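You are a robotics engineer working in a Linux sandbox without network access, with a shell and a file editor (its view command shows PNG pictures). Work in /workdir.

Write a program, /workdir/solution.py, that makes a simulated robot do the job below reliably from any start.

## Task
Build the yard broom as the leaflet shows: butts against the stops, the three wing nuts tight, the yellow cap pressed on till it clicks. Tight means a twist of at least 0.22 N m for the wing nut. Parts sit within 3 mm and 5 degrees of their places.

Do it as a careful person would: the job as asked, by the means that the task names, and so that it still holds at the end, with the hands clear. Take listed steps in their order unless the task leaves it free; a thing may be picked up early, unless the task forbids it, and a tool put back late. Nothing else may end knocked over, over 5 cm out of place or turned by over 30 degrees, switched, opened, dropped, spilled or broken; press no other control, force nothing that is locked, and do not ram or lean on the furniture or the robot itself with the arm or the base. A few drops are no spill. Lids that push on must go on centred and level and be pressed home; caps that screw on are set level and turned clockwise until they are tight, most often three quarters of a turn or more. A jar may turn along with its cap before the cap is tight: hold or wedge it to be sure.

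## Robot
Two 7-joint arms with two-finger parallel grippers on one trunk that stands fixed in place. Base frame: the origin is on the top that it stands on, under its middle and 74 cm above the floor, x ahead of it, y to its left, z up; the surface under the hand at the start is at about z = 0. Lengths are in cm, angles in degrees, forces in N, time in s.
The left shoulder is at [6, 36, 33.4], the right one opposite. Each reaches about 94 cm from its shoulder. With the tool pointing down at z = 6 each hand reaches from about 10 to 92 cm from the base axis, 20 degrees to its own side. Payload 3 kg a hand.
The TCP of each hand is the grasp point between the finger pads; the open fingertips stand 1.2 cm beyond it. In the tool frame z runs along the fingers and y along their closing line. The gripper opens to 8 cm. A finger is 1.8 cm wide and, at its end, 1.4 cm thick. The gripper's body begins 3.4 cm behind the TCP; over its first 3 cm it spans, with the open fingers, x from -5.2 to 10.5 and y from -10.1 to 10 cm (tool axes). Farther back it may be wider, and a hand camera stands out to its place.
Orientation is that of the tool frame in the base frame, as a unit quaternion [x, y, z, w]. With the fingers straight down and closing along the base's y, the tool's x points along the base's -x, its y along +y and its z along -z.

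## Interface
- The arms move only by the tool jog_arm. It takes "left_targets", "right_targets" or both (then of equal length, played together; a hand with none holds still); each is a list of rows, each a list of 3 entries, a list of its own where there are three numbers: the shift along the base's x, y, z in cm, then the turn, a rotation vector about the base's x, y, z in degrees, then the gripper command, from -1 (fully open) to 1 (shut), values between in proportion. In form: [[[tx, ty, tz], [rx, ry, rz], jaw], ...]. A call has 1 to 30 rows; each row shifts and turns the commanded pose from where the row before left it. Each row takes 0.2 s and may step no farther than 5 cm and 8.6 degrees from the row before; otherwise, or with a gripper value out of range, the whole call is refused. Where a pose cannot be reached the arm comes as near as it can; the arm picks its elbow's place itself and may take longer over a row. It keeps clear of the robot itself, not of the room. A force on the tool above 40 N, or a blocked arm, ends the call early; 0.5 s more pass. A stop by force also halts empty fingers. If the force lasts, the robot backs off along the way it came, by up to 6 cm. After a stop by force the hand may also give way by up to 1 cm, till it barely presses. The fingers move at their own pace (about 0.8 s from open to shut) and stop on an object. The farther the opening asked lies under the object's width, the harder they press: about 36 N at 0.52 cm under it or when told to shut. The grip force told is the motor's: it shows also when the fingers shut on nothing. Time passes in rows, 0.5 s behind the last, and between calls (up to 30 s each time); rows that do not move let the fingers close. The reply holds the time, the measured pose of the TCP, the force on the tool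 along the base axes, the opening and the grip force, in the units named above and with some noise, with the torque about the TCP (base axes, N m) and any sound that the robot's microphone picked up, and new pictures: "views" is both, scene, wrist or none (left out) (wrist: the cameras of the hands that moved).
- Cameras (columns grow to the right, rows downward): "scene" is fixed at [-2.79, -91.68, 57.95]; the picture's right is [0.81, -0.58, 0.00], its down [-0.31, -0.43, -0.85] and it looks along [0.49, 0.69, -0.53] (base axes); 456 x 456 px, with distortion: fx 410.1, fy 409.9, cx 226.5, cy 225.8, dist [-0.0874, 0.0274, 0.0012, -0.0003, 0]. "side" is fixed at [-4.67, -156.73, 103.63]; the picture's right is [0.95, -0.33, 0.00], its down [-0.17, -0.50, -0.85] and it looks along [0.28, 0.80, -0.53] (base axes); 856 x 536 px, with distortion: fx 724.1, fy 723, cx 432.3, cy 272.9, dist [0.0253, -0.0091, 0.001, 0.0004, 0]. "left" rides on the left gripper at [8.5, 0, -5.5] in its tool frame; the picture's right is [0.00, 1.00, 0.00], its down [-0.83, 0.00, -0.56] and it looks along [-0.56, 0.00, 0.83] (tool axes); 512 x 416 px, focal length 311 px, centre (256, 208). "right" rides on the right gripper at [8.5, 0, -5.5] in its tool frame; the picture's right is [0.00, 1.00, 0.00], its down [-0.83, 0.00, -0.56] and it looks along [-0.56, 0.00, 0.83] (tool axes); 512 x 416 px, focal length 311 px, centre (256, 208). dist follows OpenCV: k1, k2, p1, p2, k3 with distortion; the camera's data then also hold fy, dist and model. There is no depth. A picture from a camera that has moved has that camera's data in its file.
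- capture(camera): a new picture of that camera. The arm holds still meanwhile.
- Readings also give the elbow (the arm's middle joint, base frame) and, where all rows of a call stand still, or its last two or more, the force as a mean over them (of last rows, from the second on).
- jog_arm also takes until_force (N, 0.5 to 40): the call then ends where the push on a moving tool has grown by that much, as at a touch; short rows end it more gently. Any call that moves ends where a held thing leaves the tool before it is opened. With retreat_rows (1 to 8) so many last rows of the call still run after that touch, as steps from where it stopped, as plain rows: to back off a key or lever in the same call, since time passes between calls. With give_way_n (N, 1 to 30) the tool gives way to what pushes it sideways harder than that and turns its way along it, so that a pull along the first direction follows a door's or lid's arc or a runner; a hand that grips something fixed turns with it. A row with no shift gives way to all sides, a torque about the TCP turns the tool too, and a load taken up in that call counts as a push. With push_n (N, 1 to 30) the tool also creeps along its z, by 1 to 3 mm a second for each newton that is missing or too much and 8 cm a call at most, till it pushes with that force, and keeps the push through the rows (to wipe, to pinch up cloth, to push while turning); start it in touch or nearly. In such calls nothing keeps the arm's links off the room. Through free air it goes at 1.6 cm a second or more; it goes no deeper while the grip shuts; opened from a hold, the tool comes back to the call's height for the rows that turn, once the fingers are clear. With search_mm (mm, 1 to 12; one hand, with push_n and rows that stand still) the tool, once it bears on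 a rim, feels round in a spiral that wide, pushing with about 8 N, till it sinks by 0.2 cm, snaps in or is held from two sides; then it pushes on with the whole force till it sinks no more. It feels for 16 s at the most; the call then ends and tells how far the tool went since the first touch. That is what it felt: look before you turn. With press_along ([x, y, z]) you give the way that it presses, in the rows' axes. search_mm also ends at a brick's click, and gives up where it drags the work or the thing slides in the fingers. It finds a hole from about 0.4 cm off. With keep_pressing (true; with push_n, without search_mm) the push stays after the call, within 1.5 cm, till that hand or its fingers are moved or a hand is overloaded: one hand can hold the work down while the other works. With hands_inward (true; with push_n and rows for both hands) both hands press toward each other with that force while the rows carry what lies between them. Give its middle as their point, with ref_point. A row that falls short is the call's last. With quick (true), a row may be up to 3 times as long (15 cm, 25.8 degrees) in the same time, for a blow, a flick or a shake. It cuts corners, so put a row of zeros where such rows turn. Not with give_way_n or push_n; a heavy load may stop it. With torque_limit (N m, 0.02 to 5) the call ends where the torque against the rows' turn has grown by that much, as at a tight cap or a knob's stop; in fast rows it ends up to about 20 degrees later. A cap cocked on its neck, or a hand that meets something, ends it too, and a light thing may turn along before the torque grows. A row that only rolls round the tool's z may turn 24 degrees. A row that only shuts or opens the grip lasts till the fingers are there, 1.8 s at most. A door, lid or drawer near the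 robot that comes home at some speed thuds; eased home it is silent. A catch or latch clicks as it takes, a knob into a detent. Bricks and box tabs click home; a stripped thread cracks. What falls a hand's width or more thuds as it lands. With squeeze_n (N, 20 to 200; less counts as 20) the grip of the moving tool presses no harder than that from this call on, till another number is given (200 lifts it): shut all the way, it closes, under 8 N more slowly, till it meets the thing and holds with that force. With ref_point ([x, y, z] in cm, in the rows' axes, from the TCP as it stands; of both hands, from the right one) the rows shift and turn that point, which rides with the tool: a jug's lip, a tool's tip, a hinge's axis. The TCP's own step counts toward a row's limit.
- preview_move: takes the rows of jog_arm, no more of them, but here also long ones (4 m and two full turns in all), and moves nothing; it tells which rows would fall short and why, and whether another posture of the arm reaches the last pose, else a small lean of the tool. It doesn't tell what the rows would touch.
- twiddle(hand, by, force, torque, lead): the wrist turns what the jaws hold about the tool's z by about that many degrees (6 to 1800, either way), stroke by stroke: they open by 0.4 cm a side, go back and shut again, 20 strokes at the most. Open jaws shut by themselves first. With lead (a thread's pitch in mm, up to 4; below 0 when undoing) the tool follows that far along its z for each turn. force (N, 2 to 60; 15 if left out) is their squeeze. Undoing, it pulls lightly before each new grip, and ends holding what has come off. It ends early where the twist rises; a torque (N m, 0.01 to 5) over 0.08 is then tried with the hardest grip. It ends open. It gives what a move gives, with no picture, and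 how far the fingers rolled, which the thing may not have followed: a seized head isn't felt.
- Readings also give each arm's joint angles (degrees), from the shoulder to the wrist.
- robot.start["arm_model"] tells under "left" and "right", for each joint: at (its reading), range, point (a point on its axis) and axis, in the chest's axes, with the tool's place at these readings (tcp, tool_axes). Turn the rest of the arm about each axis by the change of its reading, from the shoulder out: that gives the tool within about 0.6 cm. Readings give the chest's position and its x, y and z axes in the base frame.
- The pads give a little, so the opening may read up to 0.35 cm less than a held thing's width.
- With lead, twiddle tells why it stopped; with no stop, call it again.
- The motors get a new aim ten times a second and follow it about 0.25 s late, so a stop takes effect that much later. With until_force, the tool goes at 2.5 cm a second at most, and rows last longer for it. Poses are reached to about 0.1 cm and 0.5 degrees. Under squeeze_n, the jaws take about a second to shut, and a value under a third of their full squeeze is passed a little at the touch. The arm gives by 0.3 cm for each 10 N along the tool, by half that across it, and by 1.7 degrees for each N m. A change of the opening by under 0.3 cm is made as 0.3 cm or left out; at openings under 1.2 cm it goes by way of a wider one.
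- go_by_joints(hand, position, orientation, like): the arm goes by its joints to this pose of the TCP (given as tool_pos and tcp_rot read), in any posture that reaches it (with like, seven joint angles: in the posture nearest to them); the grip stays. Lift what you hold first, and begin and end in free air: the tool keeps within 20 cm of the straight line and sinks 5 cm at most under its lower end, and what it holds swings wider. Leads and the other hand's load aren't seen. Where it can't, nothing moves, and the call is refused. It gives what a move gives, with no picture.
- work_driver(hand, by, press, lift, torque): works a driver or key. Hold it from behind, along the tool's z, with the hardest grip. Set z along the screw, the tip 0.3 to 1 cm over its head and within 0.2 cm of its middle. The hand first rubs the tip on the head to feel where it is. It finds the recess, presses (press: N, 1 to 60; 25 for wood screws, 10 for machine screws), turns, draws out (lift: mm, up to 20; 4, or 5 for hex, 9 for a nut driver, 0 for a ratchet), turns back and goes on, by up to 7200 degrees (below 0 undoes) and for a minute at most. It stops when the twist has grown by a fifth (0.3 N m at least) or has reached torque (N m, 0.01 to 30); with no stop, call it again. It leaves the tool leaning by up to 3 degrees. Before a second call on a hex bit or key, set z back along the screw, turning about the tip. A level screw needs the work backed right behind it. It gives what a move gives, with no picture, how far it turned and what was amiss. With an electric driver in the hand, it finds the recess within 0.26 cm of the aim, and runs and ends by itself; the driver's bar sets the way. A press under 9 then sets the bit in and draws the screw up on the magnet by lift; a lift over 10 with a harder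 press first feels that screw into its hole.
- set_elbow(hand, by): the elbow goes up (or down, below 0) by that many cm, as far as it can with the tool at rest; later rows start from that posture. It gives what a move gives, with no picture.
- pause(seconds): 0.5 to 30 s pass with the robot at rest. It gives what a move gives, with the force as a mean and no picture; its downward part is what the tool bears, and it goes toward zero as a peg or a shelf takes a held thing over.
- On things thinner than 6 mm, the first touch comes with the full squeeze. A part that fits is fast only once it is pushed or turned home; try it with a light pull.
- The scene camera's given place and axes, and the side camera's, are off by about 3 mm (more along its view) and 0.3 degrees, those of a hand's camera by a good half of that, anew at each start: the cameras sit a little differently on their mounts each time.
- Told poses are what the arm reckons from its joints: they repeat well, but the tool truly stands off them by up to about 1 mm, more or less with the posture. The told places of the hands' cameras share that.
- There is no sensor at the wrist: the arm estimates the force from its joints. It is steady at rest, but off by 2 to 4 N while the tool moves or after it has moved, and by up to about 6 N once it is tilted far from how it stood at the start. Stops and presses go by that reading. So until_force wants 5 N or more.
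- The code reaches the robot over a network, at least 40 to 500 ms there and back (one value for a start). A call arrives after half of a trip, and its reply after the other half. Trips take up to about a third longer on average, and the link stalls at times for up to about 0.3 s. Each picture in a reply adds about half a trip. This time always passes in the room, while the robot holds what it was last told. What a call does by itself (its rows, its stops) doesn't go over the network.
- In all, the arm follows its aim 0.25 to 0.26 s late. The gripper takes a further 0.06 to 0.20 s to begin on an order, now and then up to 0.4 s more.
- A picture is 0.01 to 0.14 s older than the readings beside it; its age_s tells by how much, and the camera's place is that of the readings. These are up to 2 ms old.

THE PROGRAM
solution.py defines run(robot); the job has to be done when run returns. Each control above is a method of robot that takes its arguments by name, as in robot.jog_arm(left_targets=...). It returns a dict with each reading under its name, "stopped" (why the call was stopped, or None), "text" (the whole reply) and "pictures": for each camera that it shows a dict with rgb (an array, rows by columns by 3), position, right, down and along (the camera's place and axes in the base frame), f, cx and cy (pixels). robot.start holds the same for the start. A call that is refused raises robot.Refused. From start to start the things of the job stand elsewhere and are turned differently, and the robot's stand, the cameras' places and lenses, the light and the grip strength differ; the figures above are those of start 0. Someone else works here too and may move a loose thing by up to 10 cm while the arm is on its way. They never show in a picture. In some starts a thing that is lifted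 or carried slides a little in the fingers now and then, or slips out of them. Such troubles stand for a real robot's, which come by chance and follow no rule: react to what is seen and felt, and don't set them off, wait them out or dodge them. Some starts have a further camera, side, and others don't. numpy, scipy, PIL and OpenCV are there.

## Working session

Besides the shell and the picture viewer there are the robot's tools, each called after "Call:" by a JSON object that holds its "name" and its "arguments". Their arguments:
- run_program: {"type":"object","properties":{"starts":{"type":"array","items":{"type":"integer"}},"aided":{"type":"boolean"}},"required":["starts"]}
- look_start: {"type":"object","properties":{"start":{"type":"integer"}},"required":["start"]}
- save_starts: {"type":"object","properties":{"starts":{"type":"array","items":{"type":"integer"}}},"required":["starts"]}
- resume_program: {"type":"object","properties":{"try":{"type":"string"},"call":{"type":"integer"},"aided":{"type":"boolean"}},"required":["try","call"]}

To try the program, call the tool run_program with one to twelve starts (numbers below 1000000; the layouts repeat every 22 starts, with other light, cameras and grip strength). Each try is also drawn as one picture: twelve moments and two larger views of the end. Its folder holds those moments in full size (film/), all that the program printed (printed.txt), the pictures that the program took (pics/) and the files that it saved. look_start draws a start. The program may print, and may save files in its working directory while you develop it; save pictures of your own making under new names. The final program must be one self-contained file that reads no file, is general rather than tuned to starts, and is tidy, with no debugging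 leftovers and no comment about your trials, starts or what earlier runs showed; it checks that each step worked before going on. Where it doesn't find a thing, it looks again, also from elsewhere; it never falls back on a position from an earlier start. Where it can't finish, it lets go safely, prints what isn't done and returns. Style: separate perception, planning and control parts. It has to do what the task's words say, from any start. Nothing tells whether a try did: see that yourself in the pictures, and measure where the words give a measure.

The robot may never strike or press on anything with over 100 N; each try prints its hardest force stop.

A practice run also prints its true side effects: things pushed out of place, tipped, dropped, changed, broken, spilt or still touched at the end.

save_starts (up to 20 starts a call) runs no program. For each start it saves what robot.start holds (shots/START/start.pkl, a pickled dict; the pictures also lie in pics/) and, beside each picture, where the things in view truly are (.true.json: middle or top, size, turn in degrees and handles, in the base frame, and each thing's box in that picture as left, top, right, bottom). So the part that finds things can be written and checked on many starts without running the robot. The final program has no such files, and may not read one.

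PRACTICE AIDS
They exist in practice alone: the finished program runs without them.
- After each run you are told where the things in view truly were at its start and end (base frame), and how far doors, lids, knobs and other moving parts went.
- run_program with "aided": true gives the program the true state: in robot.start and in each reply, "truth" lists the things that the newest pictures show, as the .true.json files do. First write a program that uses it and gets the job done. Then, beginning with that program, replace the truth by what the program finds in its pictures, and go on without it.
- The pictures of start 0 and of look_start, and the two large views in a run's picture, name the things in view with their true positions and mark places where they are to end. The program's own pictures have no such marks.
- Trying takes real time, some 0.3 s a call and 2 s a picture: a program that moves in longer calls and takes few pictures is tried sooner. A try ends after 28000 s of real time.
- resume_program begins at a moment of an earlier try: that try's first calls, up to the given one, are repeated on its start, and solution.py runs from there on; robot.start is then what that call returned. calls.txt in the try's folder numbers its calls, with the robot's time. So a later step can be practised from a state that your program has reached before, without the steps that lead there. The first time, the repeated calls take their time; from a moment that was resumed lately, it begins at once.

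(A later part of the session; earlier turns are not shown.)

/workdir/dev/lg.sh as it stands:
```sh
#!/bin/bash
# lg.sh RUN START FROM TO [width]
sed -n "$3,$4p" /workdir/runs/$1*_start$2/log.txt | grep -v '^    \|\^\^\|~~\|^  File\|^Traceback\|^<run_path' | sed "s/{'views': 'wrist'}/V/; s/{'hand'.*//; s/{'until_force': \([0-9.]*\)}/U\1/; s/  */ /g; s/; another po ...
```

View /workdir/runs/043_start73/film.png

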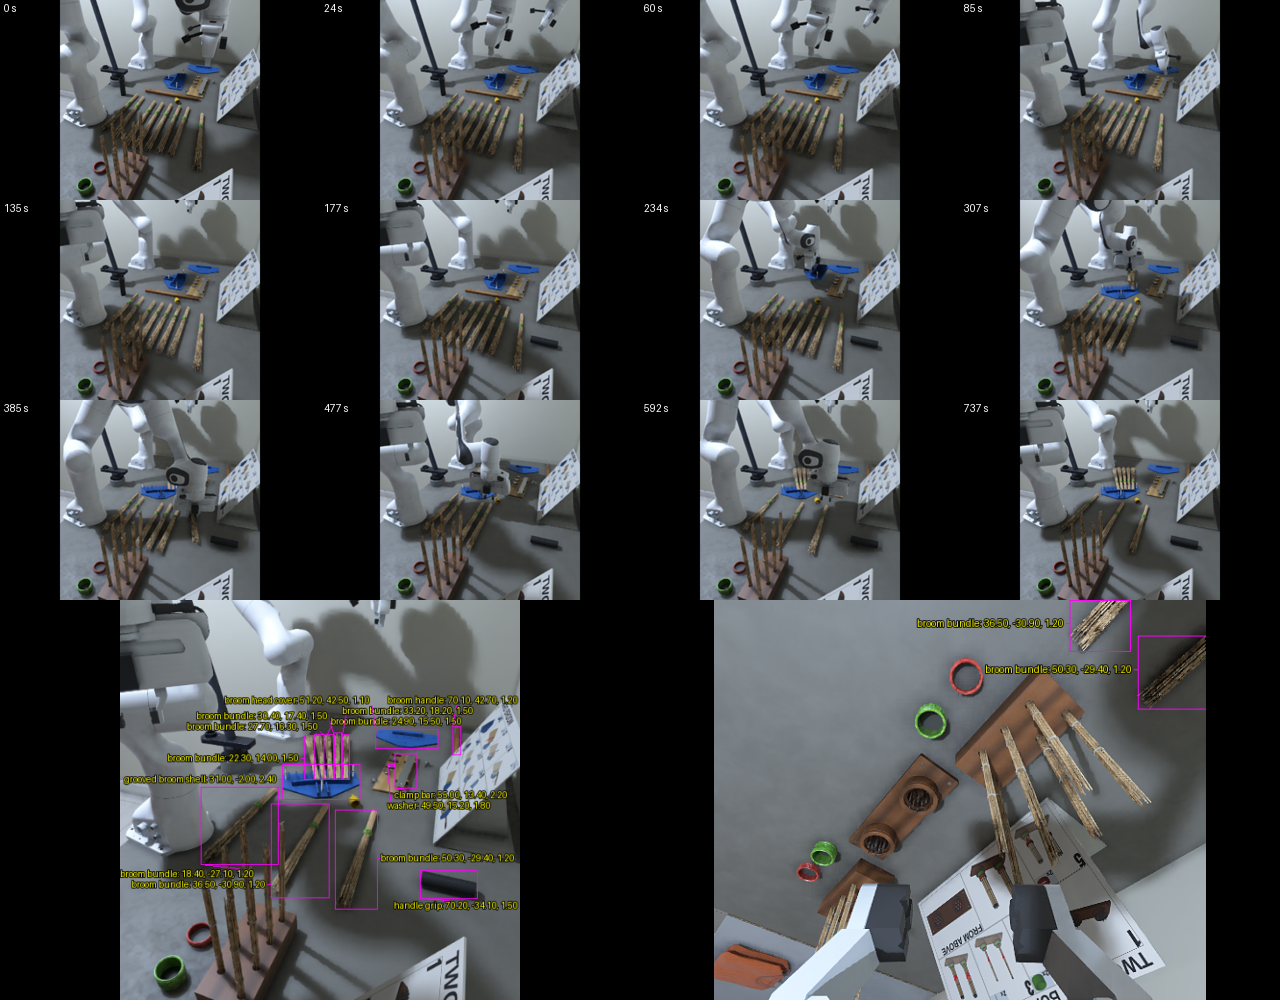

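```bash
cd /workdir; grep -n "def effort" -A14 src/p40_plan.py; grep -n "^NEXT wing\|^TROUBLE\|^found\|^stock wing\|^stock leaf\|^stock tray\|^refit wing\|^speck" runs/043_start69/log.txt | cut -c1-175 | sed -n 1,60p
```

```text
766:    def effort(self, way):
767-        """What a transfer costs: a poor grasp, much turning, a strained arm."""
768-        start, goal = (way.arm.stance(end @ way.grasp.tool) for end in (way.thing.pose, way.target))
769-        return way.grasp.cost + abs(goal[3] - start[3]) / 60 - min(way.arm.ease([start, goal]), 6.0)
770-
771-    def fittings(self, thing, picks, seats):
772-        """The transfers by which these picks go on into these seats."""
773-        fixed = Obstacles(self.fixtures)
774-        arms = self.turners(seats[0]) if thing.kind is NUT else self.team()[:1] if thing.kind in (GRIP, CAP) else self.arms
775-        return (Transfer(thing, arm, grasp, self.site @ seat, seat) for arm, grasp in picks if arm in arms
776-                for seat in seats if self.allows(arm, self.site @ seat @ grasp.tool, grasp.opening, fixed))
777-
778-    def fitters(self, thing, seats):
779-        """The arms that can put a thing in one of these seats."""
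780-        grasps = [grasp for grasp in thing.kind.grasps(self.site @ seats[0]) if grasp.exact]
39:speck [65.91 -1.54  1.  ] [('(63.99,-1.14,0.70 y57.7 t-0.0,90.0)', np.float64(0.11))]
44:speck [61.11 26.96  1.  ] [('(61.09,25.81,0.70 y178.2 t-0.0,90.0)', np.float64(0.8))]
47:speck [49.71 16.46  1.  ] [('(50.69,16.58,0.70 y-76.6 t-0.0,90.0)', np.float64(0.85))]
50:speck [47.61 26.66  1.  ] [('(46.92,26.85,1.49 y74.7 t-0.0,90.0)', np.float64(0.82)), ('(46.92,26.82,0.70 y75.4 t-0.0,90.0)', np.float64(0.62))]
68:stock wing nut (61.09,25.81,0.70 y178.2 t-0.0,90.0)
69:stock wing nut (50.69,16.58,0.70 y-76.6 t-0.0,90.0)
70:stock wing nut (46.92,26.85,1.49 y74.7 t-0.0,90.0)
75:stock tray (49.84,37.66,-0.01 y7.0 t0.0,0.0)
76:stock leaflet (66.09,22.83,0.00 y2.7 t58.0,0.0)
226:NEXT wing nut right aside [49.04 16.18  1.52 13.43 20.    0.  ] [ 22.4    4.22   2.18  28.43 -48.     0.  ] (22.30,4.16,0.30 y-61.6 t0.0,22.0)
233:refit wing nut (50.69,16.58,0.70 y-76.6 t-0.0,90.0) -> (48.07,14.93,0.70 y-45.0 t0.0,-90.0) -0.25 0.0
234:TROUBLE the wing nut is not where it was
269:speck [43.83 19.53  1.  ] [('(43.95,19.80,1.05 y-90.1 t-0.0,61.0)', np.float64(0.83))]
270:found wing nut (43.95,19.80,1.05 y-90.1 t-0.0,61.0)
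271:NEXT wing nut right aside [42.68 19.81  1.28 -0.14 -0.    0.  ] [ 54.07  14.07   1.57 224.86 -29.     0.  ] (53.36,13.37,0.75 y134.9 t-0.0,90.0)
275:refit wing nut (43.95,19.80,1.05 y-90.1 t-0.0,61.0) -> (43.74,19.77,1.05 y-90.7 t-0.0,61.0) 0.72 0.77
290:TROUBLE the right hand has no clear way
320:refit wing nut (43.74,19.77,1.05 y-90.7 t-0.0,61.0) -> (43.80,19.83,1.05 y-91.2 t-0.0,61.0) 0.68 0.69
321:NEXT wing nut right aside [ 42.53  19.86   1.28 178.77  -0.     0.  ] [54.05 16.08  1.57 58.77 29.    0.  ] (53.53,15.23,0.75 y148.8 t-0.0,90.0)
325:refit wing nut (43.80,19.83,1.05 y-91.2 t-0.0,61.0) -> (43.86,19.80,1.05 y-91.4 t-0.0,61.0) 0.56 0.71
339:refit wing nut (53.53,15.23,0.70 y148.8 t-0.0,90.0) -> (53.90,15.77,1.05 y148.5 t-0.0,61.0) 0.71 0.82
815:NEXT wing nut left aside [60.75 26.77  1.28 32.19 -0.    0.  ] [59.62 11.96  1.28 47.19 -0.    0.  ] (60.21,11.12,0.70 y-166.8 t-0.0,90.0)
818:refit wing nut (61.09,25.81,0.70 y178.2 t-0.0,90.0) -> (61.11,25.77,0.70 y179.2 t-0.0,90.0) 0.71 0.8
823:TROUBLE the fingers missed the wing nut
852:speck [60.74 27.31  1.  ] [('(61.43,26.39,0.70 y-137.0 t-0.0,90.0)', np.float64(0.8))]
853:found wing nut (61.43,26.39,0.70 y-137.0 t-0.0,90.0)
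854:NEXT wing nut left aside [ 60.39  27.47   1.28 -29.02  -0.     0.  ] [59.42 38.15  1.28  0.98 -0.    0.  ] (60.86,37.74,0.70 y-107.0 t-0.0,90.0)
857:refit wing nut (61.43,26.39,0.70 y-137.0 t-0.0,90.0) -> (61.44,26.45,0.70 y-136.5 t-0.0,90.0) 0.66 0.7
870:refit wing nut (60.86,37.74,0.70 y-107.0 t-0.0,90.0) -> (60.88,37.80,0.70 y-106.3 t-0.0,90.0) 0.69 0.69
871:NEXT wing nut left aside [ 59.26  38.27   1.52 -16.31  20.     0.  ] [ 50.33  58.32   2.18  43.69 -48.     0.  ] (50.24,58.23,0.30 y-46.3 t-0.0,22.0)
875:refit wing nut (60.88,37.80,0.70 y-106.3 t-0.0,90.0) -> (60.91,37.73,0.70 y-108.8 t-0.0,90.0) 0.76 0.69
890:refit wing nut (50.24,58.23,0.00 y-46.3 t0.0,0.0) -> (50.43,58.44,0.00 y-46.0 t0.0,0.0) 0.64 0.6
891:NEXT wing nut left IN [ 50.43  58.44   1.35 -46.01  -0.     0.  ] [  26.6    11.58    4.85 -119.53   -0.      0.  ] (26.60,11.58,3.50 y-119.5 t0.0,0.0)
895:NEXT wing nut right aside [54.56 16.85  1.28 58.55 -0.    0.  ] [56.05 14.08  1.57 58.55 29.   -0.  ] (55.53,13.23,0.75 y148.5 t-0.0,90.0)
900:refit wing nut (53.90,15.77,1.05 y148.5 t-0.0,61.0) -> (53.95,15.99,0.00 y147.1 t0.0,0.0) 0.44 0.55
901:TROUBLE the wing nut is not where it was
936:speck [54.8  16.66  1.  ] [('(53.96,15.70,0.70 y147.5 t-0.0,90.0)', np.float64(0.55))]
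937:found wing nut (53.96,15.70,0.70 y147.5 t-0.0,90.0)
938:NEXT wing nut left aside [  54.86   17.12    1.52 -122.54   20.      0.  ] [ 56.21  11.59   2.18 -62.54 -48.     0.  ] (56.16,11.70,0.30 y-152.5 t-0.0,22.0)
943:refit wing nut (53.96,15.70,0.70 y147.5 t-0.0,90.0) -> (53.95,15.68,0.70 y147.5 t-0.0,90.0) 0.59 0.8
956:refit wing nut (56.16,11.70,0.00 y-152.5 t0.0,0.0) -> (55.81,12.44,1.05 y-152.0 t-0.0,61.0) 0.77 0.67
957:NEXT wing nut left aside [ 48.78  26.34   2.37 -15.29 -40.     0.  ] [ 61.7   -3.7    2.42 -45.29  28.     0.  ] (61.76,-3.76,0.30 y44.7 t-0.0,22.0)
960:refit wing nut (46.92,26.85,1.49 y74.7 t-0.0,90.0) -> (46.94,26.86,1.49 y74.1 t-0.0,90.0) 0.65 0.98
973:refit wing nut (61.76,-3.76,0.00 y44.7 t0.0,0.0) -> (61.52,-3.61,0.00 y45.7 t0.0,0.0) 0.6 0.52
974:NEXT wing nut right IN [61.52 -3.61  1.35 45.68 -0.    0.  ] [47.82 11.75  4.85 90.47 -0.    0.  ] (47.82,11.75,3.50 y90.5 t0.0,0.0)
978:TROUBLE the wing nut cannot be moved
1002:TROUBLE the wing nut cannot be moved
1025:TROUBLE the wing nut cannot be moved
1048:TROUBLE the wing nut cannot be moved
1071:TROUBLE the wing nut cannot be moved
1094:TROUBLE the wing nut cannot be moved
```

```bash
cd /workdir; bash dev/lg.sh 043 69 815 828 150; bash dev/lg.sh 043 69 271 292 120;  bash dev/lg.sh 043 69 321 339 120; bash dev/lg.sh 043 69 938 957 120; grep -n "^NEXT wing\|^refit wing\|^TROUBLE\|^found wing" runs/043_start{59,60,61,62,63,64,65,58,70,74}/log.txt | grep -v " IN " | sed 's/runs.043_start//; s/.log.txt//; s/  */ /g' | cut -c1-125 | awk '/NEXT/{print; n=0; next} {n++; if(n==2 || /TROUBLE|found/) print}' | grep -v "slipped\|grip is\|bundle" | head -90
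```

```text
NEXT wing nut left aside [60.75 26.77 1.28 32.19 -0. 0. ] [59.62 11.96 1.28 47.19 -0. 0. ] (60.21,11.12,0.70 y-166.8 t-0.0,90.0)
 #542 960.3 L22 [60.73 26.74 8.24] [31.9 -0.4 0.1] F[-0.1 -1.6 0.4] Mz-0.06 w3.96 e-5 
 #543 961.2 L1 [60.72 26.73 8.25] [31.9 -0.4 0.1] F[-0.1 -1.6 0.3] Mz-0.06 w3.96 e-5 V 
refit wing nut (61.09,25.81,0.70 y178.2 t-0.0,90.0) -> (61.11,25.77,0.70 y179.2 t-0.0,90.0) 0.71 0.8
 #544 963.9 L2 [60.64 26.76 4.28] [33.2 0.3 -0.1] F[-0.2 -1.3 0.3] Mz-0.12 w3.96 e-5 
 #545 966.4 L9 [60.64 26.72 1.25] [33.2 0.4 0. ] F[ 1. -0.9 0.7] Mz-0.09 w3.96 e-5 U8.0 
 #546 967.7 L1 [60.64 26.72 1.25] [33.2 0.4 0. ] F[ 0.9 -1.2 0.3] Mz-0.09 w1.61 e-5 
width 1.61 expected 2.777436130316687
TROUBLE the fingers missed the wing nut
NEXT wing nut right aside [42.68 19.81 1.28 -0.14 -0. 0. ] [ 54.07 14.07 1.57 224.86 -29. 0. ] (53.36,13.37,0.75 y134.9 
 #128 280.1 L14 [26.42 60.51 41.98] [50.1 -0. 0.3] F[-0.5 -1. -0.1] Mz-0.27 w7.98 e11 
 #130 286.6 R22 [42.69 19.8 8.32] [-0.2 0. -0.2] F[-0.9 0.1 1.5] Mz0.02 w4.6 e17 
 #131 287.6 R1 [42.71 19.8 8.37] [-0.2 0.1 -0.2] F[-0.7 0.2 1.1] Mz0.0 w4.6 e17 V 
refit wing nut (43.95,19.80,1.05 y-90.1 t-0.0,61.0) -> (43.74,19.77,1.05 y-90.7 t-0.0,61.0) 0.72 0.77
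 #132 290.3 R2 [42.49 19.88 4.29] [-0.7 0.1 -0.1] F[-0.3 0.6 1. ] Mz0.01 w4.6 e17 
 #133 293.2 R10 [42.53 19.91 1.23] [-0.7 0.1 -0.1] F[-1.2 1.1 2.3] Mz0.04 w4.6 e17 U8.0 stopped in row 10 (right hand): 
 #134 294.7 R2 [42.52 19.9 1.23] [-0.7 0.1 -0.1] F[-0.8 1.1 3. ] Mz0.04 w4.6 e17 U8.0 stopped in row 2 (right hand): the
 #135 296.2 R1 [42.52 19.9 1.23] [-0.7 0.1 -0.1] F[-0.8 1.2 2.6] Mz0.04 w3.35 e17 
width 3.35 expected 3.4
 #136 297.7 R4 [42.47 19.83 8.29] [-0.7 0. -0.1] F[-0.3 -0.2 0.4] Mz-0.13 w3.35 e17 
 #137 preview ['right'] ['row 7, 8, 9 (row 7: joint 3, 7 at its end (1 is at the shoulder); short by 0.3 cm and 5.0 degr
 #138 preview ['right'] ['row 8, 9 (row 8: joint 3, 7 at its end (1 is at the shoulder); short by 2.2 cm and 3.0 degrees
 #139 preview ['right'] ['row 7, 8, 9 (row 7: joint 3, 7 at its end (1 is at the shoulder); short by 0.3 cm and 5.0 degr
 #140 preview ['right'] ['row 7, 8, 9 (row 7: joint 3, 7 at its end (1 is at the shoulder); short by 0.5 cm and 5.0 degr
 #141 preview ['right'] ['row 9, 10, 11 (row 9: joint 3, 7 at its end (1 is at the shoulder); short by 0.2 cm and 4.0 de
 #142 preview ['right'] ['row 8, 9 (row 8: joint 3, 7 at its end (1 is at the shoulder); short by 2.2 cm and 2.0 degrees
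 #143 preview ['right'] ['row 9, 10, 11 (row 9: joint 3, 7 at its end (1 is at the shoulder); short by 0.8 cm and 4.0 de
 #144 preview ['right'] ['row 7, 8, 9 (row 7: joint 3, 7 at its end (1 is at the shoulder); short by 0.3 cm and 5.0 degr
TROUBLE the right hand has no clear way
NEXT wing nut right aside [ 42.53 19.86 1.28 178.77 -0. 0. ] [54.05 16.08 1.57 58.77 29. 0. ] (53.53,15.23,0.75 y148.8 t
 #157 322.0 R25 [42.44 19.83 8.31] [178.9 -0.2 0.1] F[-1.3 2.7 0.8] Mz0.04 w4.55 e10 
 #158 327.1 go_by_joints R0 [42.49 19.84 8.24] [178.6 -0. 0. ] F[-0.7 1. 0.6] Mz0.04 w4.55 e-0 
 #159 328.0 R1 [42.5 19.83 8.27] [178.6 -0. 0. ] F[-0.9 1. 0.5] Mz0.06 w4.55 e-0 V 
refit wing nut (43.80,19.83,1.05 y-91.2 t-0.0,61.0) -> (43.86,19.80,1.05 y-91.4 t-0.0,61.0) 0.56 0.71
 #160 330.7 R2 [42.58 19.83 4.39] [178.6 -0. 0. ] F[-0.8 0.2 -0.5] Mz0.07 w4.55 e-0 
 #161 332.4 R5 [42.67 19.9 4.26] [178.6 -0. 0. ] F[-0.7 1.5 1.9] Mz0.08 w4.55 e-1 
 #162 335.0 R10 [42.68 19.93 1.23] [178.5 -0. 0. ] F[-1.4 -1.8 7. ] Mz0.3 w4.57 e-1 U8.0 
 #163 336.1 R1 [42.71 19.96 1.23] [179. -0. 0.] F[-0.6 1.4 6.8] Mz0.2 w3.35 e-1 
width 3.35 expected 3.4
 #164 337.6 R4 [42.67 19.85 7.86] [179. -0. 0.1] F[0.1 0.1 0.1] Mz0.04 w3.35 e-0 
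 #166 342.0 R18 [53.01 14.43 8.11] [58.7 28.8 0.2] F[0.9 2.3 1.1] Mz0.09 w3.35 e3 
 #167 343.3 R3 [54.18 16.1 3.13] [58.4 29. -0. ] F[0.2 0.7 3. ] Mz0.19 w3.35 e3 
 #168 345.6 R8 [54.14 16.16 1.53] [58.4 29. -0. ] F[ 1. -0.1 2.5] Mz0.2 w3.35 e2 U6.0 
 #169 346.6 R1 [54.14 16.16 1.53] [58.4 29. -0. ] F[0.8 0. 2.5] Mz0.19 w4.55 e2 
 #170 348.1 R4 [52.31 13.21 7.72] [58.4 29.1 -0.1] F[1.6 1.8 1.6] Mz0.09 w4.55 e2 
 #172 351.8 R12 [51.09 21.46 8.84] [118.5 -20.3 0.4] F[-1.5 1.5 0.2] Mz0.04 w7.94 e4 
 #173 352.7 R1 [51.1 21.46 8.86] [118.5 -20.3 0.4] F[-1.4 1.2 0.2] Mz0.04 w7.94 e4 V 
refit wing nut (53.53,15.23,0.70 y148.8 t-0.0,90.0) -> (53.90,15.77,1.05 y148.5 t-0.0,61.0) 0.71 0.82
NEXT wing nut left aside [ 54.86 17.12 1.52 -122.54 20. 0. ] [ 56.21 11.59 2.18 -62.54 -48. 0. ] (56.16,11.70,0.30 y-152
 #615 1099.5 L20 [55.98 19.19 8.25] [-122.3 20. 0. ] F[-0.2 -0.5 0.1] Mz-0.12 w4.55 e14 
 #616 1101.4 go_by_joints L0 [55.98 19.21 8.26] [-122.1 19.9 -0.2] F[-0.5 -1. -1.2] Mz-0.25 w4.55 e3 
 #618 1105.1 L12 [57.17 10.94 8.94] [-62.4 -20.2 0. ] F[ 1.1 0.2 -2.1] Mz-0.22 w7.94 e-2 
 #619 1106.0 L1 [57.17 10.95 8.96] [-62.5 -20. -0. ] F[ 1.1 0.2 -2. ] Mz-0.23 w7.94 e-2 V 
refit wing nut (53.96,15.70,0.70 y147.5 t-0.0,90.0) -> (53.95,15.68,0.70 y147.5 t-0.0,90.0) 0.59 0.8
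 #621 1111.0 L12 [56.1 19.07 8.21] [-122.4 20.2 -0.1] F[-0.2 -1.5 -0.1] Mz-0.26 w4.55 e3 
 #622 1112.0 L2 [55.27 17.94 4.27] [-122.3 20. 0. ] F[ 0.9 -0.1 0.8] Mz-0.17 w4.55 e4 
 #623 1114.5 L9 [54.72 17.16 1.57] [-122.3 20. 0. ] F[-0.1 -0.6 0.7] Mz-0.11 w4.55 e4 U8.0 
 #624 1116.3 L1 [54.75 17.17 1.6 ] [-122.3 20. 0. ] F[-0.1 -0.6 0.8] Mz-0.12 w3.35 e4 
width 3.35 expected 3.4
 #625 1117.8 L4 [55.42 18.32 8.34] [-122.3 20. -0.1] F[ 0.5 -1. -0.8] Mz-0.28 w3.35 e3 
 #627 1121.5 L14 [57.5 8.92 7.91] [-62.7 -48.3 0.3] F[ 1. -1.5 -2. ] Mz-0.12 w3.35 e-3 
 #628 1122.7 L3 [56.12 11.58 3.64] [-62.8 -47.8 -0.5] F[ 2.3 -1.7 -1.1] Mz0.1 w3.35 e-4 
 #629 1124.8 L7 [56.12 11.63 2.22] [-62.8 -47.8 -0.5] F[ 0. -0.9 -0.8] Mz-0.05 w3.35 e-4 U6.0 
 #630 1126.3 L1 [56.12 11.62 2.22] [-62.8 -47.8 -0.5] F[-0.1 -1. -1.4] Mz-0.04 w4.55 e-4 
 #631 1127.7 L4 [58.52 7.01 6.97] [-62.7 -47.8 -0.5] F[ 0.9 -0.9 -2.7] Mz-0.16 w4.55 e-3 
 #632 1128.6 L1 [58.52 7.01 6.96] [-62.8 -47.8 -0.5] F[ 1.7 -0.9 -2.3] Mz-0.13 w4.55 e-3 V 
refit wing nut (56.16,11.70,0.00 y-152.5 t0.0,0.0) -> (55.81,12.44,1.05 y-152.0 t-0.0,61.0) 0.77 0.67
NEXT wing nut left aside [ 48.78 26.34 2.37 -15.29 -40. 0. ] [ 61.7 -3.7 2.42 -45.29 28. 0. ] (61.76,-3.76,0.30 y44.7 t-
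59:1018:TROUBLE the washer has slid in the fingers
59:1083:NEXT wing nut left aside [ 44.31 29.15 1.52 -130.79 20. 0. ] [ 44.41 27.8 2.18 -25.79 -48. -0. ] (44.30,27.85,0.30 y-
59:1124:refit wing nut (44.30,27.85,0.00 y-115.8 t0.0,0.0) -> (44.79,28.05,0.00 y-111.5 t0.0,0.0) 0.66 0.59
60:777:NEXT wing nut left aside [60.36 45.6 1.52 -1.36 20. -0. ] [ 22.11 11.55 2.18 -76.36 -48. 0. ] (22.08,11.67,0.30 y-166.
60:795:refit wing nut (22.08,11.67,0.00 y-166.4 t0.0,0.0) -> (22.22,11.32,0.00 y-166.5 t0.0,0.0) 0.76 0.82
60:800:NEXT wing nut left aside [ 52.32 38.86 2.39 17.91 -40. 0. ] [65.59 61.87 2.42 17.91 28. -0. ] (65.68,61.90,0.30 y107.9
60:817:refit wing nut (65.68,61.90,0.00 y107.9 t0.0,0.0) -> (65.54,61.95,0.00 y107.9 t0.0,0.0) 0.69 0.52
60:822:NEXT wing nut left aside [60.6 30.15 1.28 19.21 -0. 0. ] [61.74 9.7 1.28 49.21 -0. 0. ] (62.59,10.68,0.70 y-40.8 t-0.0
60:837:refit wing nut (62.59,10.68,0.70 y-40.8 t-0.0,90.0) -> (62.53,10.71,0.70 y-40.5 t-0.0,90.0) 0.67 0.73
60:838:NEXT wing nut left aside [61.43 9.42 1.52 49.46 20. 0. ] [ 54.2 64.42 2.18 64.46 -48. 0. ] (54.15,64.30,0.30 y-25.5 t-
60:856:refit wing nut (54.15,64.30,0.00 y-25.5 t0.0,0.0) -> (54.25,64.59,0.00 y-24.9 t0.0,0.0) 0.7 0.83
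61:640:TROUBLE the fingers met something over the washer
61:771:NEXT wing nut left aside [ 60.7 15.1 1.28 -17.05 -0. 0. ] [ 59.68 55.93 1.28 102.95 -0. 0. ] (60.38,56.82,0.70 y-25.1 
61:787:refit wing nut (60.38,56.82,0.70 y-25.1 t-0.0,90.0) -> (60.62,56.56,0.70 y-40.5 t-0.0,90.0) 0.67 0.53
61:788:NEXT wing nut left aside [59.52 55.28 1.52 49.51 20. 0. ] [ 56.38 56.26 2.18 34.51 -48. 0. ] (56.28,56.19,0.30 y-55.5 
61:805:refit wing nut (56.28,56.19,0.00 y-55.5 t0.0,0.0) -> (56.81,56.48,0.00 y-57.3 t0.0,0.0) 0.74 0.87
61:976:TROUBLE the cap is not on the handle
62:926:NEXT wing nut left aside [60.33 46. 1.28 28.23 -0. 0. ] [59.47 45.71 1.28 13.23 -0. 0. ] (60.77,46.47,0.70 y-58.8 t-0.
62:941:refit wing nut (60.77,46.47,0.70 y-58.8 t-0.0,90.0) -> (60.38,46.26,1.05 y-57.8 t-0.0,61.0) 0.77 0.84
62:942:NEXT wing nut left aside [59.18 45.5 1.47 32.21 15. 0. ] [ 59.88 45.92 1.74 32.21 -14. 0. ] (60.76,46.48,0.68 y-57.8 t
62:959:refit wing nut (60.76,46.48,0.70 y-57.8 t-0.0,90.0) -> (60.71,46.37,0.70 y-59.5 t-0.0,90.0) 0.77 0.78
62:960:NEXT wing nut left aside [59.25 45.52 1.52 30.47 20. 0. ] [ 50.4 66.23 2.18 30.47 -48. -0. ] (50.29,66.17,0.30 y-59.5 
62:981:refit wing nut (50.29,66.17,0.00 y-59.5 t0.0,0.0) -> (50.65,66.25,0.00 y-60.7 t0.0,0.0) 0.73 0.82
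62:986:NEXT wing nut left aside [ 58.18 34.59 1.28 101.74 -0. 0. ] [59.61 33.92 1.28 11.74 -0. 0. ] (60.88,34.18,0.70 y-78.3 
62:1002:refit wing nut (60.88,34.18,0.70 y-78.3 t-0.0,90.0) -> (60.89,34.20,0.70 y-77.6 t-0.0,90.0) 0.72 0.79
62:1003:NEXT wing nut left aside [59.24 33.84 1.52 12.41 20. -0. ] [ 56.21 11.59 2.18 -62.59 -48. 0. ] (56.16,11.70,0.30 y-15
62:1045:found wing nut (58.23,33.61,0.70 y-88.1 t-0.0,90.0)
62:1046:NEXT wing nut left aside [56.93 33.56 1.28 1.92 -0. 0. ] [ 59.61 34.09 1.28 -13.08 -0. 0. ] (60.88,33.80,0.70 y-103.1
62:1061:refit wing nut (60.88,33.80,0.70 y-103.1 t-0.0,90.0) -> (60.87,33.71,0.70 y-106.1 t-0.0,90.0) 0.71 0.72
62:1062:NEXT wing nut left aside [ 59.24 34.18 1.52 -16.11 20. 0. ] [ 56.22 13.6 2.18 -61.11 -48. -0. ] (56.16,13.70,0.30 y-1
62:1079:refit wing nut (56.16,13.70,0.00 y-151.1 t0.0,0.0) -> (56.29,13.55,0.00 y-151.8 t0.0,0.0) 0.73 0.67
63:213:NEXT wing nut right aside [47.99 18.5 1.28 34.58 -0. 0. ] [ 55.93 7.67 1.28 -10.42 -0. 0. ] (55.40,8.67,0.70 y41.6 t-0
63:230:refit wing nut (55.40,8.67,0.70 y41.6 t-0.0,90.0) -> (55.50,8.75,0.70 y34.4 t-0.0,90.0) 0.66 0.66
63:709:NEXT wing nut right aside [ 56.45 7.35 1.52 124.37 20. 0. ] [ 19.96 -15.54 2.18 94.37 -48. 0. ] (19.97,-15.66,0.30 y4.
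63:731:refit wing nut (19.97,-15.66,0.00 y4.4 t0.0,0.0) -> (19.93,-15.48,0.00 y4.8 t0.0,0.0) 0.7 0.64
63:736:NEXT wing nut left aside [61.22 43.18 1.52 25.76 20. 0. ] [ 56.41 54.2 2.18 25.76 -48. -0. ] (56.30,54.15,0.30 y-64.2 
63:756:refit wing nut (56.30,54.15,0.00 y-64.2 t0.0,0.0) -> (56.51,54.26,0.00 y-63.8 t0.0,0.0) 0.71 0.77
63:761:NEXT wing nut left aside [ 50.05 29.35 2.37 -4.62 -40. 0. ] [67.58 47.92 2.42 10.38 28. -0. ] (67.67,47.94,0.30 y100.4
63:778:refit wing nut (67.67,47.94,0.00 y100.4 t0.0,0.0) -> (67.36,47.73,0.00 y101.5 t0.0,0.0) 0.68 0.38
64:684:NEXT wing nut left aside [60.04 49.98 1.52 28.92 20. 0. ] [ 22.32 7.67 2.18 -46.08 -48. -0. ] (22.23,7.76,0.30 y-136.1
64:694:TROUBLE the fingers met something over the wing nut
64:727:found wing nut (61.47,50.75,0.70 y-60.9 t-0.0,90.0)
64:728:NEXT wing nut left aside [60.33 50.11 1.28 29.07 -0. 0. ] [59.89 11.62 1.28 74.07 -0. 0. ] (60.25,12.87,0.70 y-15.9 t-
64:735:TROUBLE the fingers met something over the wing nut
64:768:found wing nut (61.45,50.74,0.70 y-60.4 t-0.0,90.0)
64:769:NEXT wing nut left aside [60.14 50.02 1.28 11.58 -0. 0. ] [59.97 11.4 1.28 71.58 -0. 0. ] (60.01,12.90,0.70 y-0.4 t-0.
64:786:refit wing nut (60.01,12.90,0.70 y-0.4 t-0.0,90.0) -> (59.95,13.01,0.70 y1.8 t-0.0,90.0) 0.61 0.64
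64:787:NEXT wing nut right aside [60. 11.32 1.52 91.8 20. 0. ] [ 24.22 8.41 2.18 61.8 -48. -0. ] (24.16,8.30,0.30 y-28.2 t0.0
64:790:TROUBLE the right hand has no clear way
64:820:NEXT wing nut left aside [ 59.97 11.51 1.28 -106.2 -0. 0. ] [ 62.42 1.57 1.28 -61.2 -0. 0. ] (61.34,2.62,0.70 y46.8 t-
64:836:refit wing nut (61.34,2.62,0.70 y46.8 t-0.0,90.0) -> (61.30,2.64,0.70 y46.0 t-0.0,90.0) 0.78 0.85
64:837:NEXT wing nut left aside [ 62.52 1.46 1.52 -224.04 20. 0. ] [ 22.13 7.56 2.18 -74.04 -48. 0. ] (22.09,7.68,0.30 y-164.
64:858:refit wing nut (22.09,7.68,0.00 y-164.0 t0.0,0.0) -> (22.02,7.35,0.00 y-166.8 t0.0,0.0) 0.76 0.84
64:867:NEXT wing nut left aside [60.26 35.67 1.52 -1.66 20. 0. ] [ 46.24 66.39 2.18 58.34 -48. -0. ] (46.18,66.29,0.30 y-31.7
64:885:refit wing nut (46.18,66.29,0.00 y-31.7 t0.0,0.0) -> (46.20,66.38,0.00 y-30.9 t0.0,0.0) 0.63 0.48
65:219:NEXT wing nut right aside [ 40.31 36.1 1.52 120.1 20. 0. ] [ 22.23 14.4 2.18 60.1 -48. -0. ] (22.17,14.29,0.30 y-29.9 
65:241:TROUBLE the right hand has no clear way
65:273:NEXT wing nut right aside [ 40.36 35.89 1.52 119.06 20. 0. ] [ 22.33 16.32 2.18 44.06 -48. 0. ] (22.24,16.23,0.30 y-45
65:295:refit wing nut (22.24,16.23,0.00 y-45.9 t0.0,0.0) -> (22.45,16.55,0.00 y-46.5 t0.0,0.0) 0.75 0.82
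65:787:NEXT wing nut right aside [ 22.45 16.55 1.35 133.45 -0. 0. ] [ 22. 8. 1.43 163.45 -0. 0. ] (22.00,8.00,0.08 y-16.5 t0.
65:805:refit wing nut (22.00,8.00,0.00 y-16.5 t0.0,0.0) -> (21.95,7.95,0.00 y-16.2 t0.0,0.0) 0.72 0.63
65:810:NEXT wing nut right aside [51.94 28.93 2.32 15.98 20. 0. ] [ 22.11 2.45 2.18 75.98 -48. 0. ] (22.08,2.33,0.30 y-14.0 t
65:832:refit wing nut (22.08,2.33,0.00 y-14.0 t0.0,0.0) -> (22.13,2.54,0.00 y-14.4 t0.0,0.0) 0.74 0.8
58:708:NEXT wing nut left aside [ 51.81 11.44 1.52 -143.08 20. 0. ] [ 54.28 11.63 2.18 -53.08 -48. 0. ] (54.20,11.73,0.30 y-1
58:727:refit wing nut (54.20,11.73,0.00 y-143.1 t0.0,0.0) -> (54.25,11.59,0.00 y-143.3 t0.0,0.0) 0.63 0.58
58:732:NEXT wing nut left aside [62.02 33.42 1.28 21. -0. 0. ] [63.96 44.4 1.28 96. -0. 0. ] (64.09,43.10,0.70 y-174.0 t-0.0,
58:750:refit wing nut (64.09,43.10,0.70 y-174.0 t-0.0,90.0) -> (63.98,43.09,0.70 y-176.7 t-0.0,90.0) 0.73 0.79
58:751:NEXT wing nut left aside [ 63.89 44.77 1.52 -86.67 20. -0. ] [ 56.44 56.14 2.18 18.33 -48. 0. ] (56.32,56.11,0.30 y-71
58:771:refit wing nut (56.32,56.11,0.00 y-71.7 t0.0,0.0) -> (56.42,56.26,0.00 y-70.6 t0.0,0.0) 0.7 0.8
70:556:TROUBLE the hole of the handle does not face up
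70:760:NEXT wing nut left aside [ 62.74 38.7 1.28 -22.94 -0. 0. ] [61.96 38.33 1.28 7.06 -0. 0. ] (62.77,37.54,0.70 y-120.9 t
70:775:refit wing nut (62.77,37.54,0.70 y-120.9 t-0.0,90.0) -> (62.83,37.53,0.70 y-123.2 t-0.0,90.0) 0.65 0.64
70:776:NEXT wing nut left aside [ 61.75 38.24 1.28 -33.24 -0. 0. ] [ 61.62 38.13 1.28 -18.24 -0. 0. ] (62.85,37.72,0.70 y-108
70:793:refit wing nut (62.85,37.72,0.70 y-108.2 t-0.0,90.0) -> (62.82,37.69,0.70 y-107.6 t-0.0,90.0) 0.63 0.6
70:794:NEXT wing nut left aside [ 61.21 38.2 1.52 -17.56 20. 0. ] [ 52.34 58.31 2.18 42.44 -48. 0. ] (52.25,58.23,0.30 y-47.6
70:812:refit wing nut (52.25,58.23,0.00 y-47.6 t0.0,0.0) -> (52.40,58.13,0.00 y-47.9 t0.0,0.0) 0.61 0.43
70:817:NEXT wing nut left aside [62.58 27.85 1.28 14.91 -0. 0. ] [ 63.68 49.91 1.28 104.91 -0. 0. ] (64.72,49.46,0.70 y-127.1
70:835:refit wing nut (64.72,49.46,0.70 y-127.1 t-0.0,90.0) -> (64.81,49.50,0.70 y-121.8 t-0.0,90.0) 0.66 0.77
70:836:NEXT wing nut left aside [ 63.38 50.39 1.52 -31.83 20. 0. ] [ 48.41 54.22 2.18 28.17 -48. 0. ] (48.30,54.16,0.30 y-61.
70:857:refit wing nut (48.30,54.16,0.00 y-61.8 t0.0,0.0) -> (48.50,54.33,0.00 y-62.3 t0.0,0.0) 0.62 0.55
74:210:NEXT wing nut right aside [38.89 22.98 1.52 -2.59 20. 0. ] [ 22.25 14.39 2.18 57.41 -48. -0. ] (22.18,14.28,0.30 y-32.
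74:232:refit wing nut (22.18,14.28,0.00 y-32.6 t0.0,0.0) -> (22.34,14.61,0.00 y-31.0 t0.0,0.0) 0.76 0.91
74:731:NEXT wing nut right aside [ 45.76 29.94 1.52 125.91 20. 0. ] [ 18.19 4.42 2.18 65.91 -48. 0. ] (18.14,4.31,0.30 y-24.1
74:750:refit wing nut (18.14,4.31,0.00 y-24.1 t0.0,0.0) -> (18.18,4.47,0.00 y-24.9 t0.0,0.0) 0.76 0.83
74:755:NEXT wing nut right aside [54.19 8.57 1.28 86.61 -0. 0. ] [58.02 6.4 1.28 86.61 -0. 0. ] (57.95,5.10,0.70 y176.6 t-0.0
74:770:refit wing nut (57.95,5.10,0.70 y176.6 t-0.0,90.0) -> (58.03,5.08,0.70 y178.8 t-0.0,90.0) 0.6 0.63
74:771:NEXT wing nut left aside [ 58.06 6.77 1.52 -91.18 20. 0. ] [ 46.45 32.11 2.18 13.82 -48. 0. ] (46.33,32.08,0.30 y-76.2
74:791:refit wing nut (46.33,32.08,0.00 y-76.2 t0.0,0.0) -> (46.69,32.43,0.00 y-73.9 t0.0,0.0) 0.74 0.73
74:792:NEXT wing nut left aside [ 46.69 32.43 2.2 -73.85 -0. 0. ] [ 46. 32. 2.28 -73.85 -0. 0. ] (46.00,32.00,0.08 y-73.9 t0.
74:807:refit wing nut (46.00,32.00,0.00 y-73.9 t0.0,0.0) -> (46.06,32.04,0.00 y-74.2 t0.0,0.0) 0.59 0.7
```

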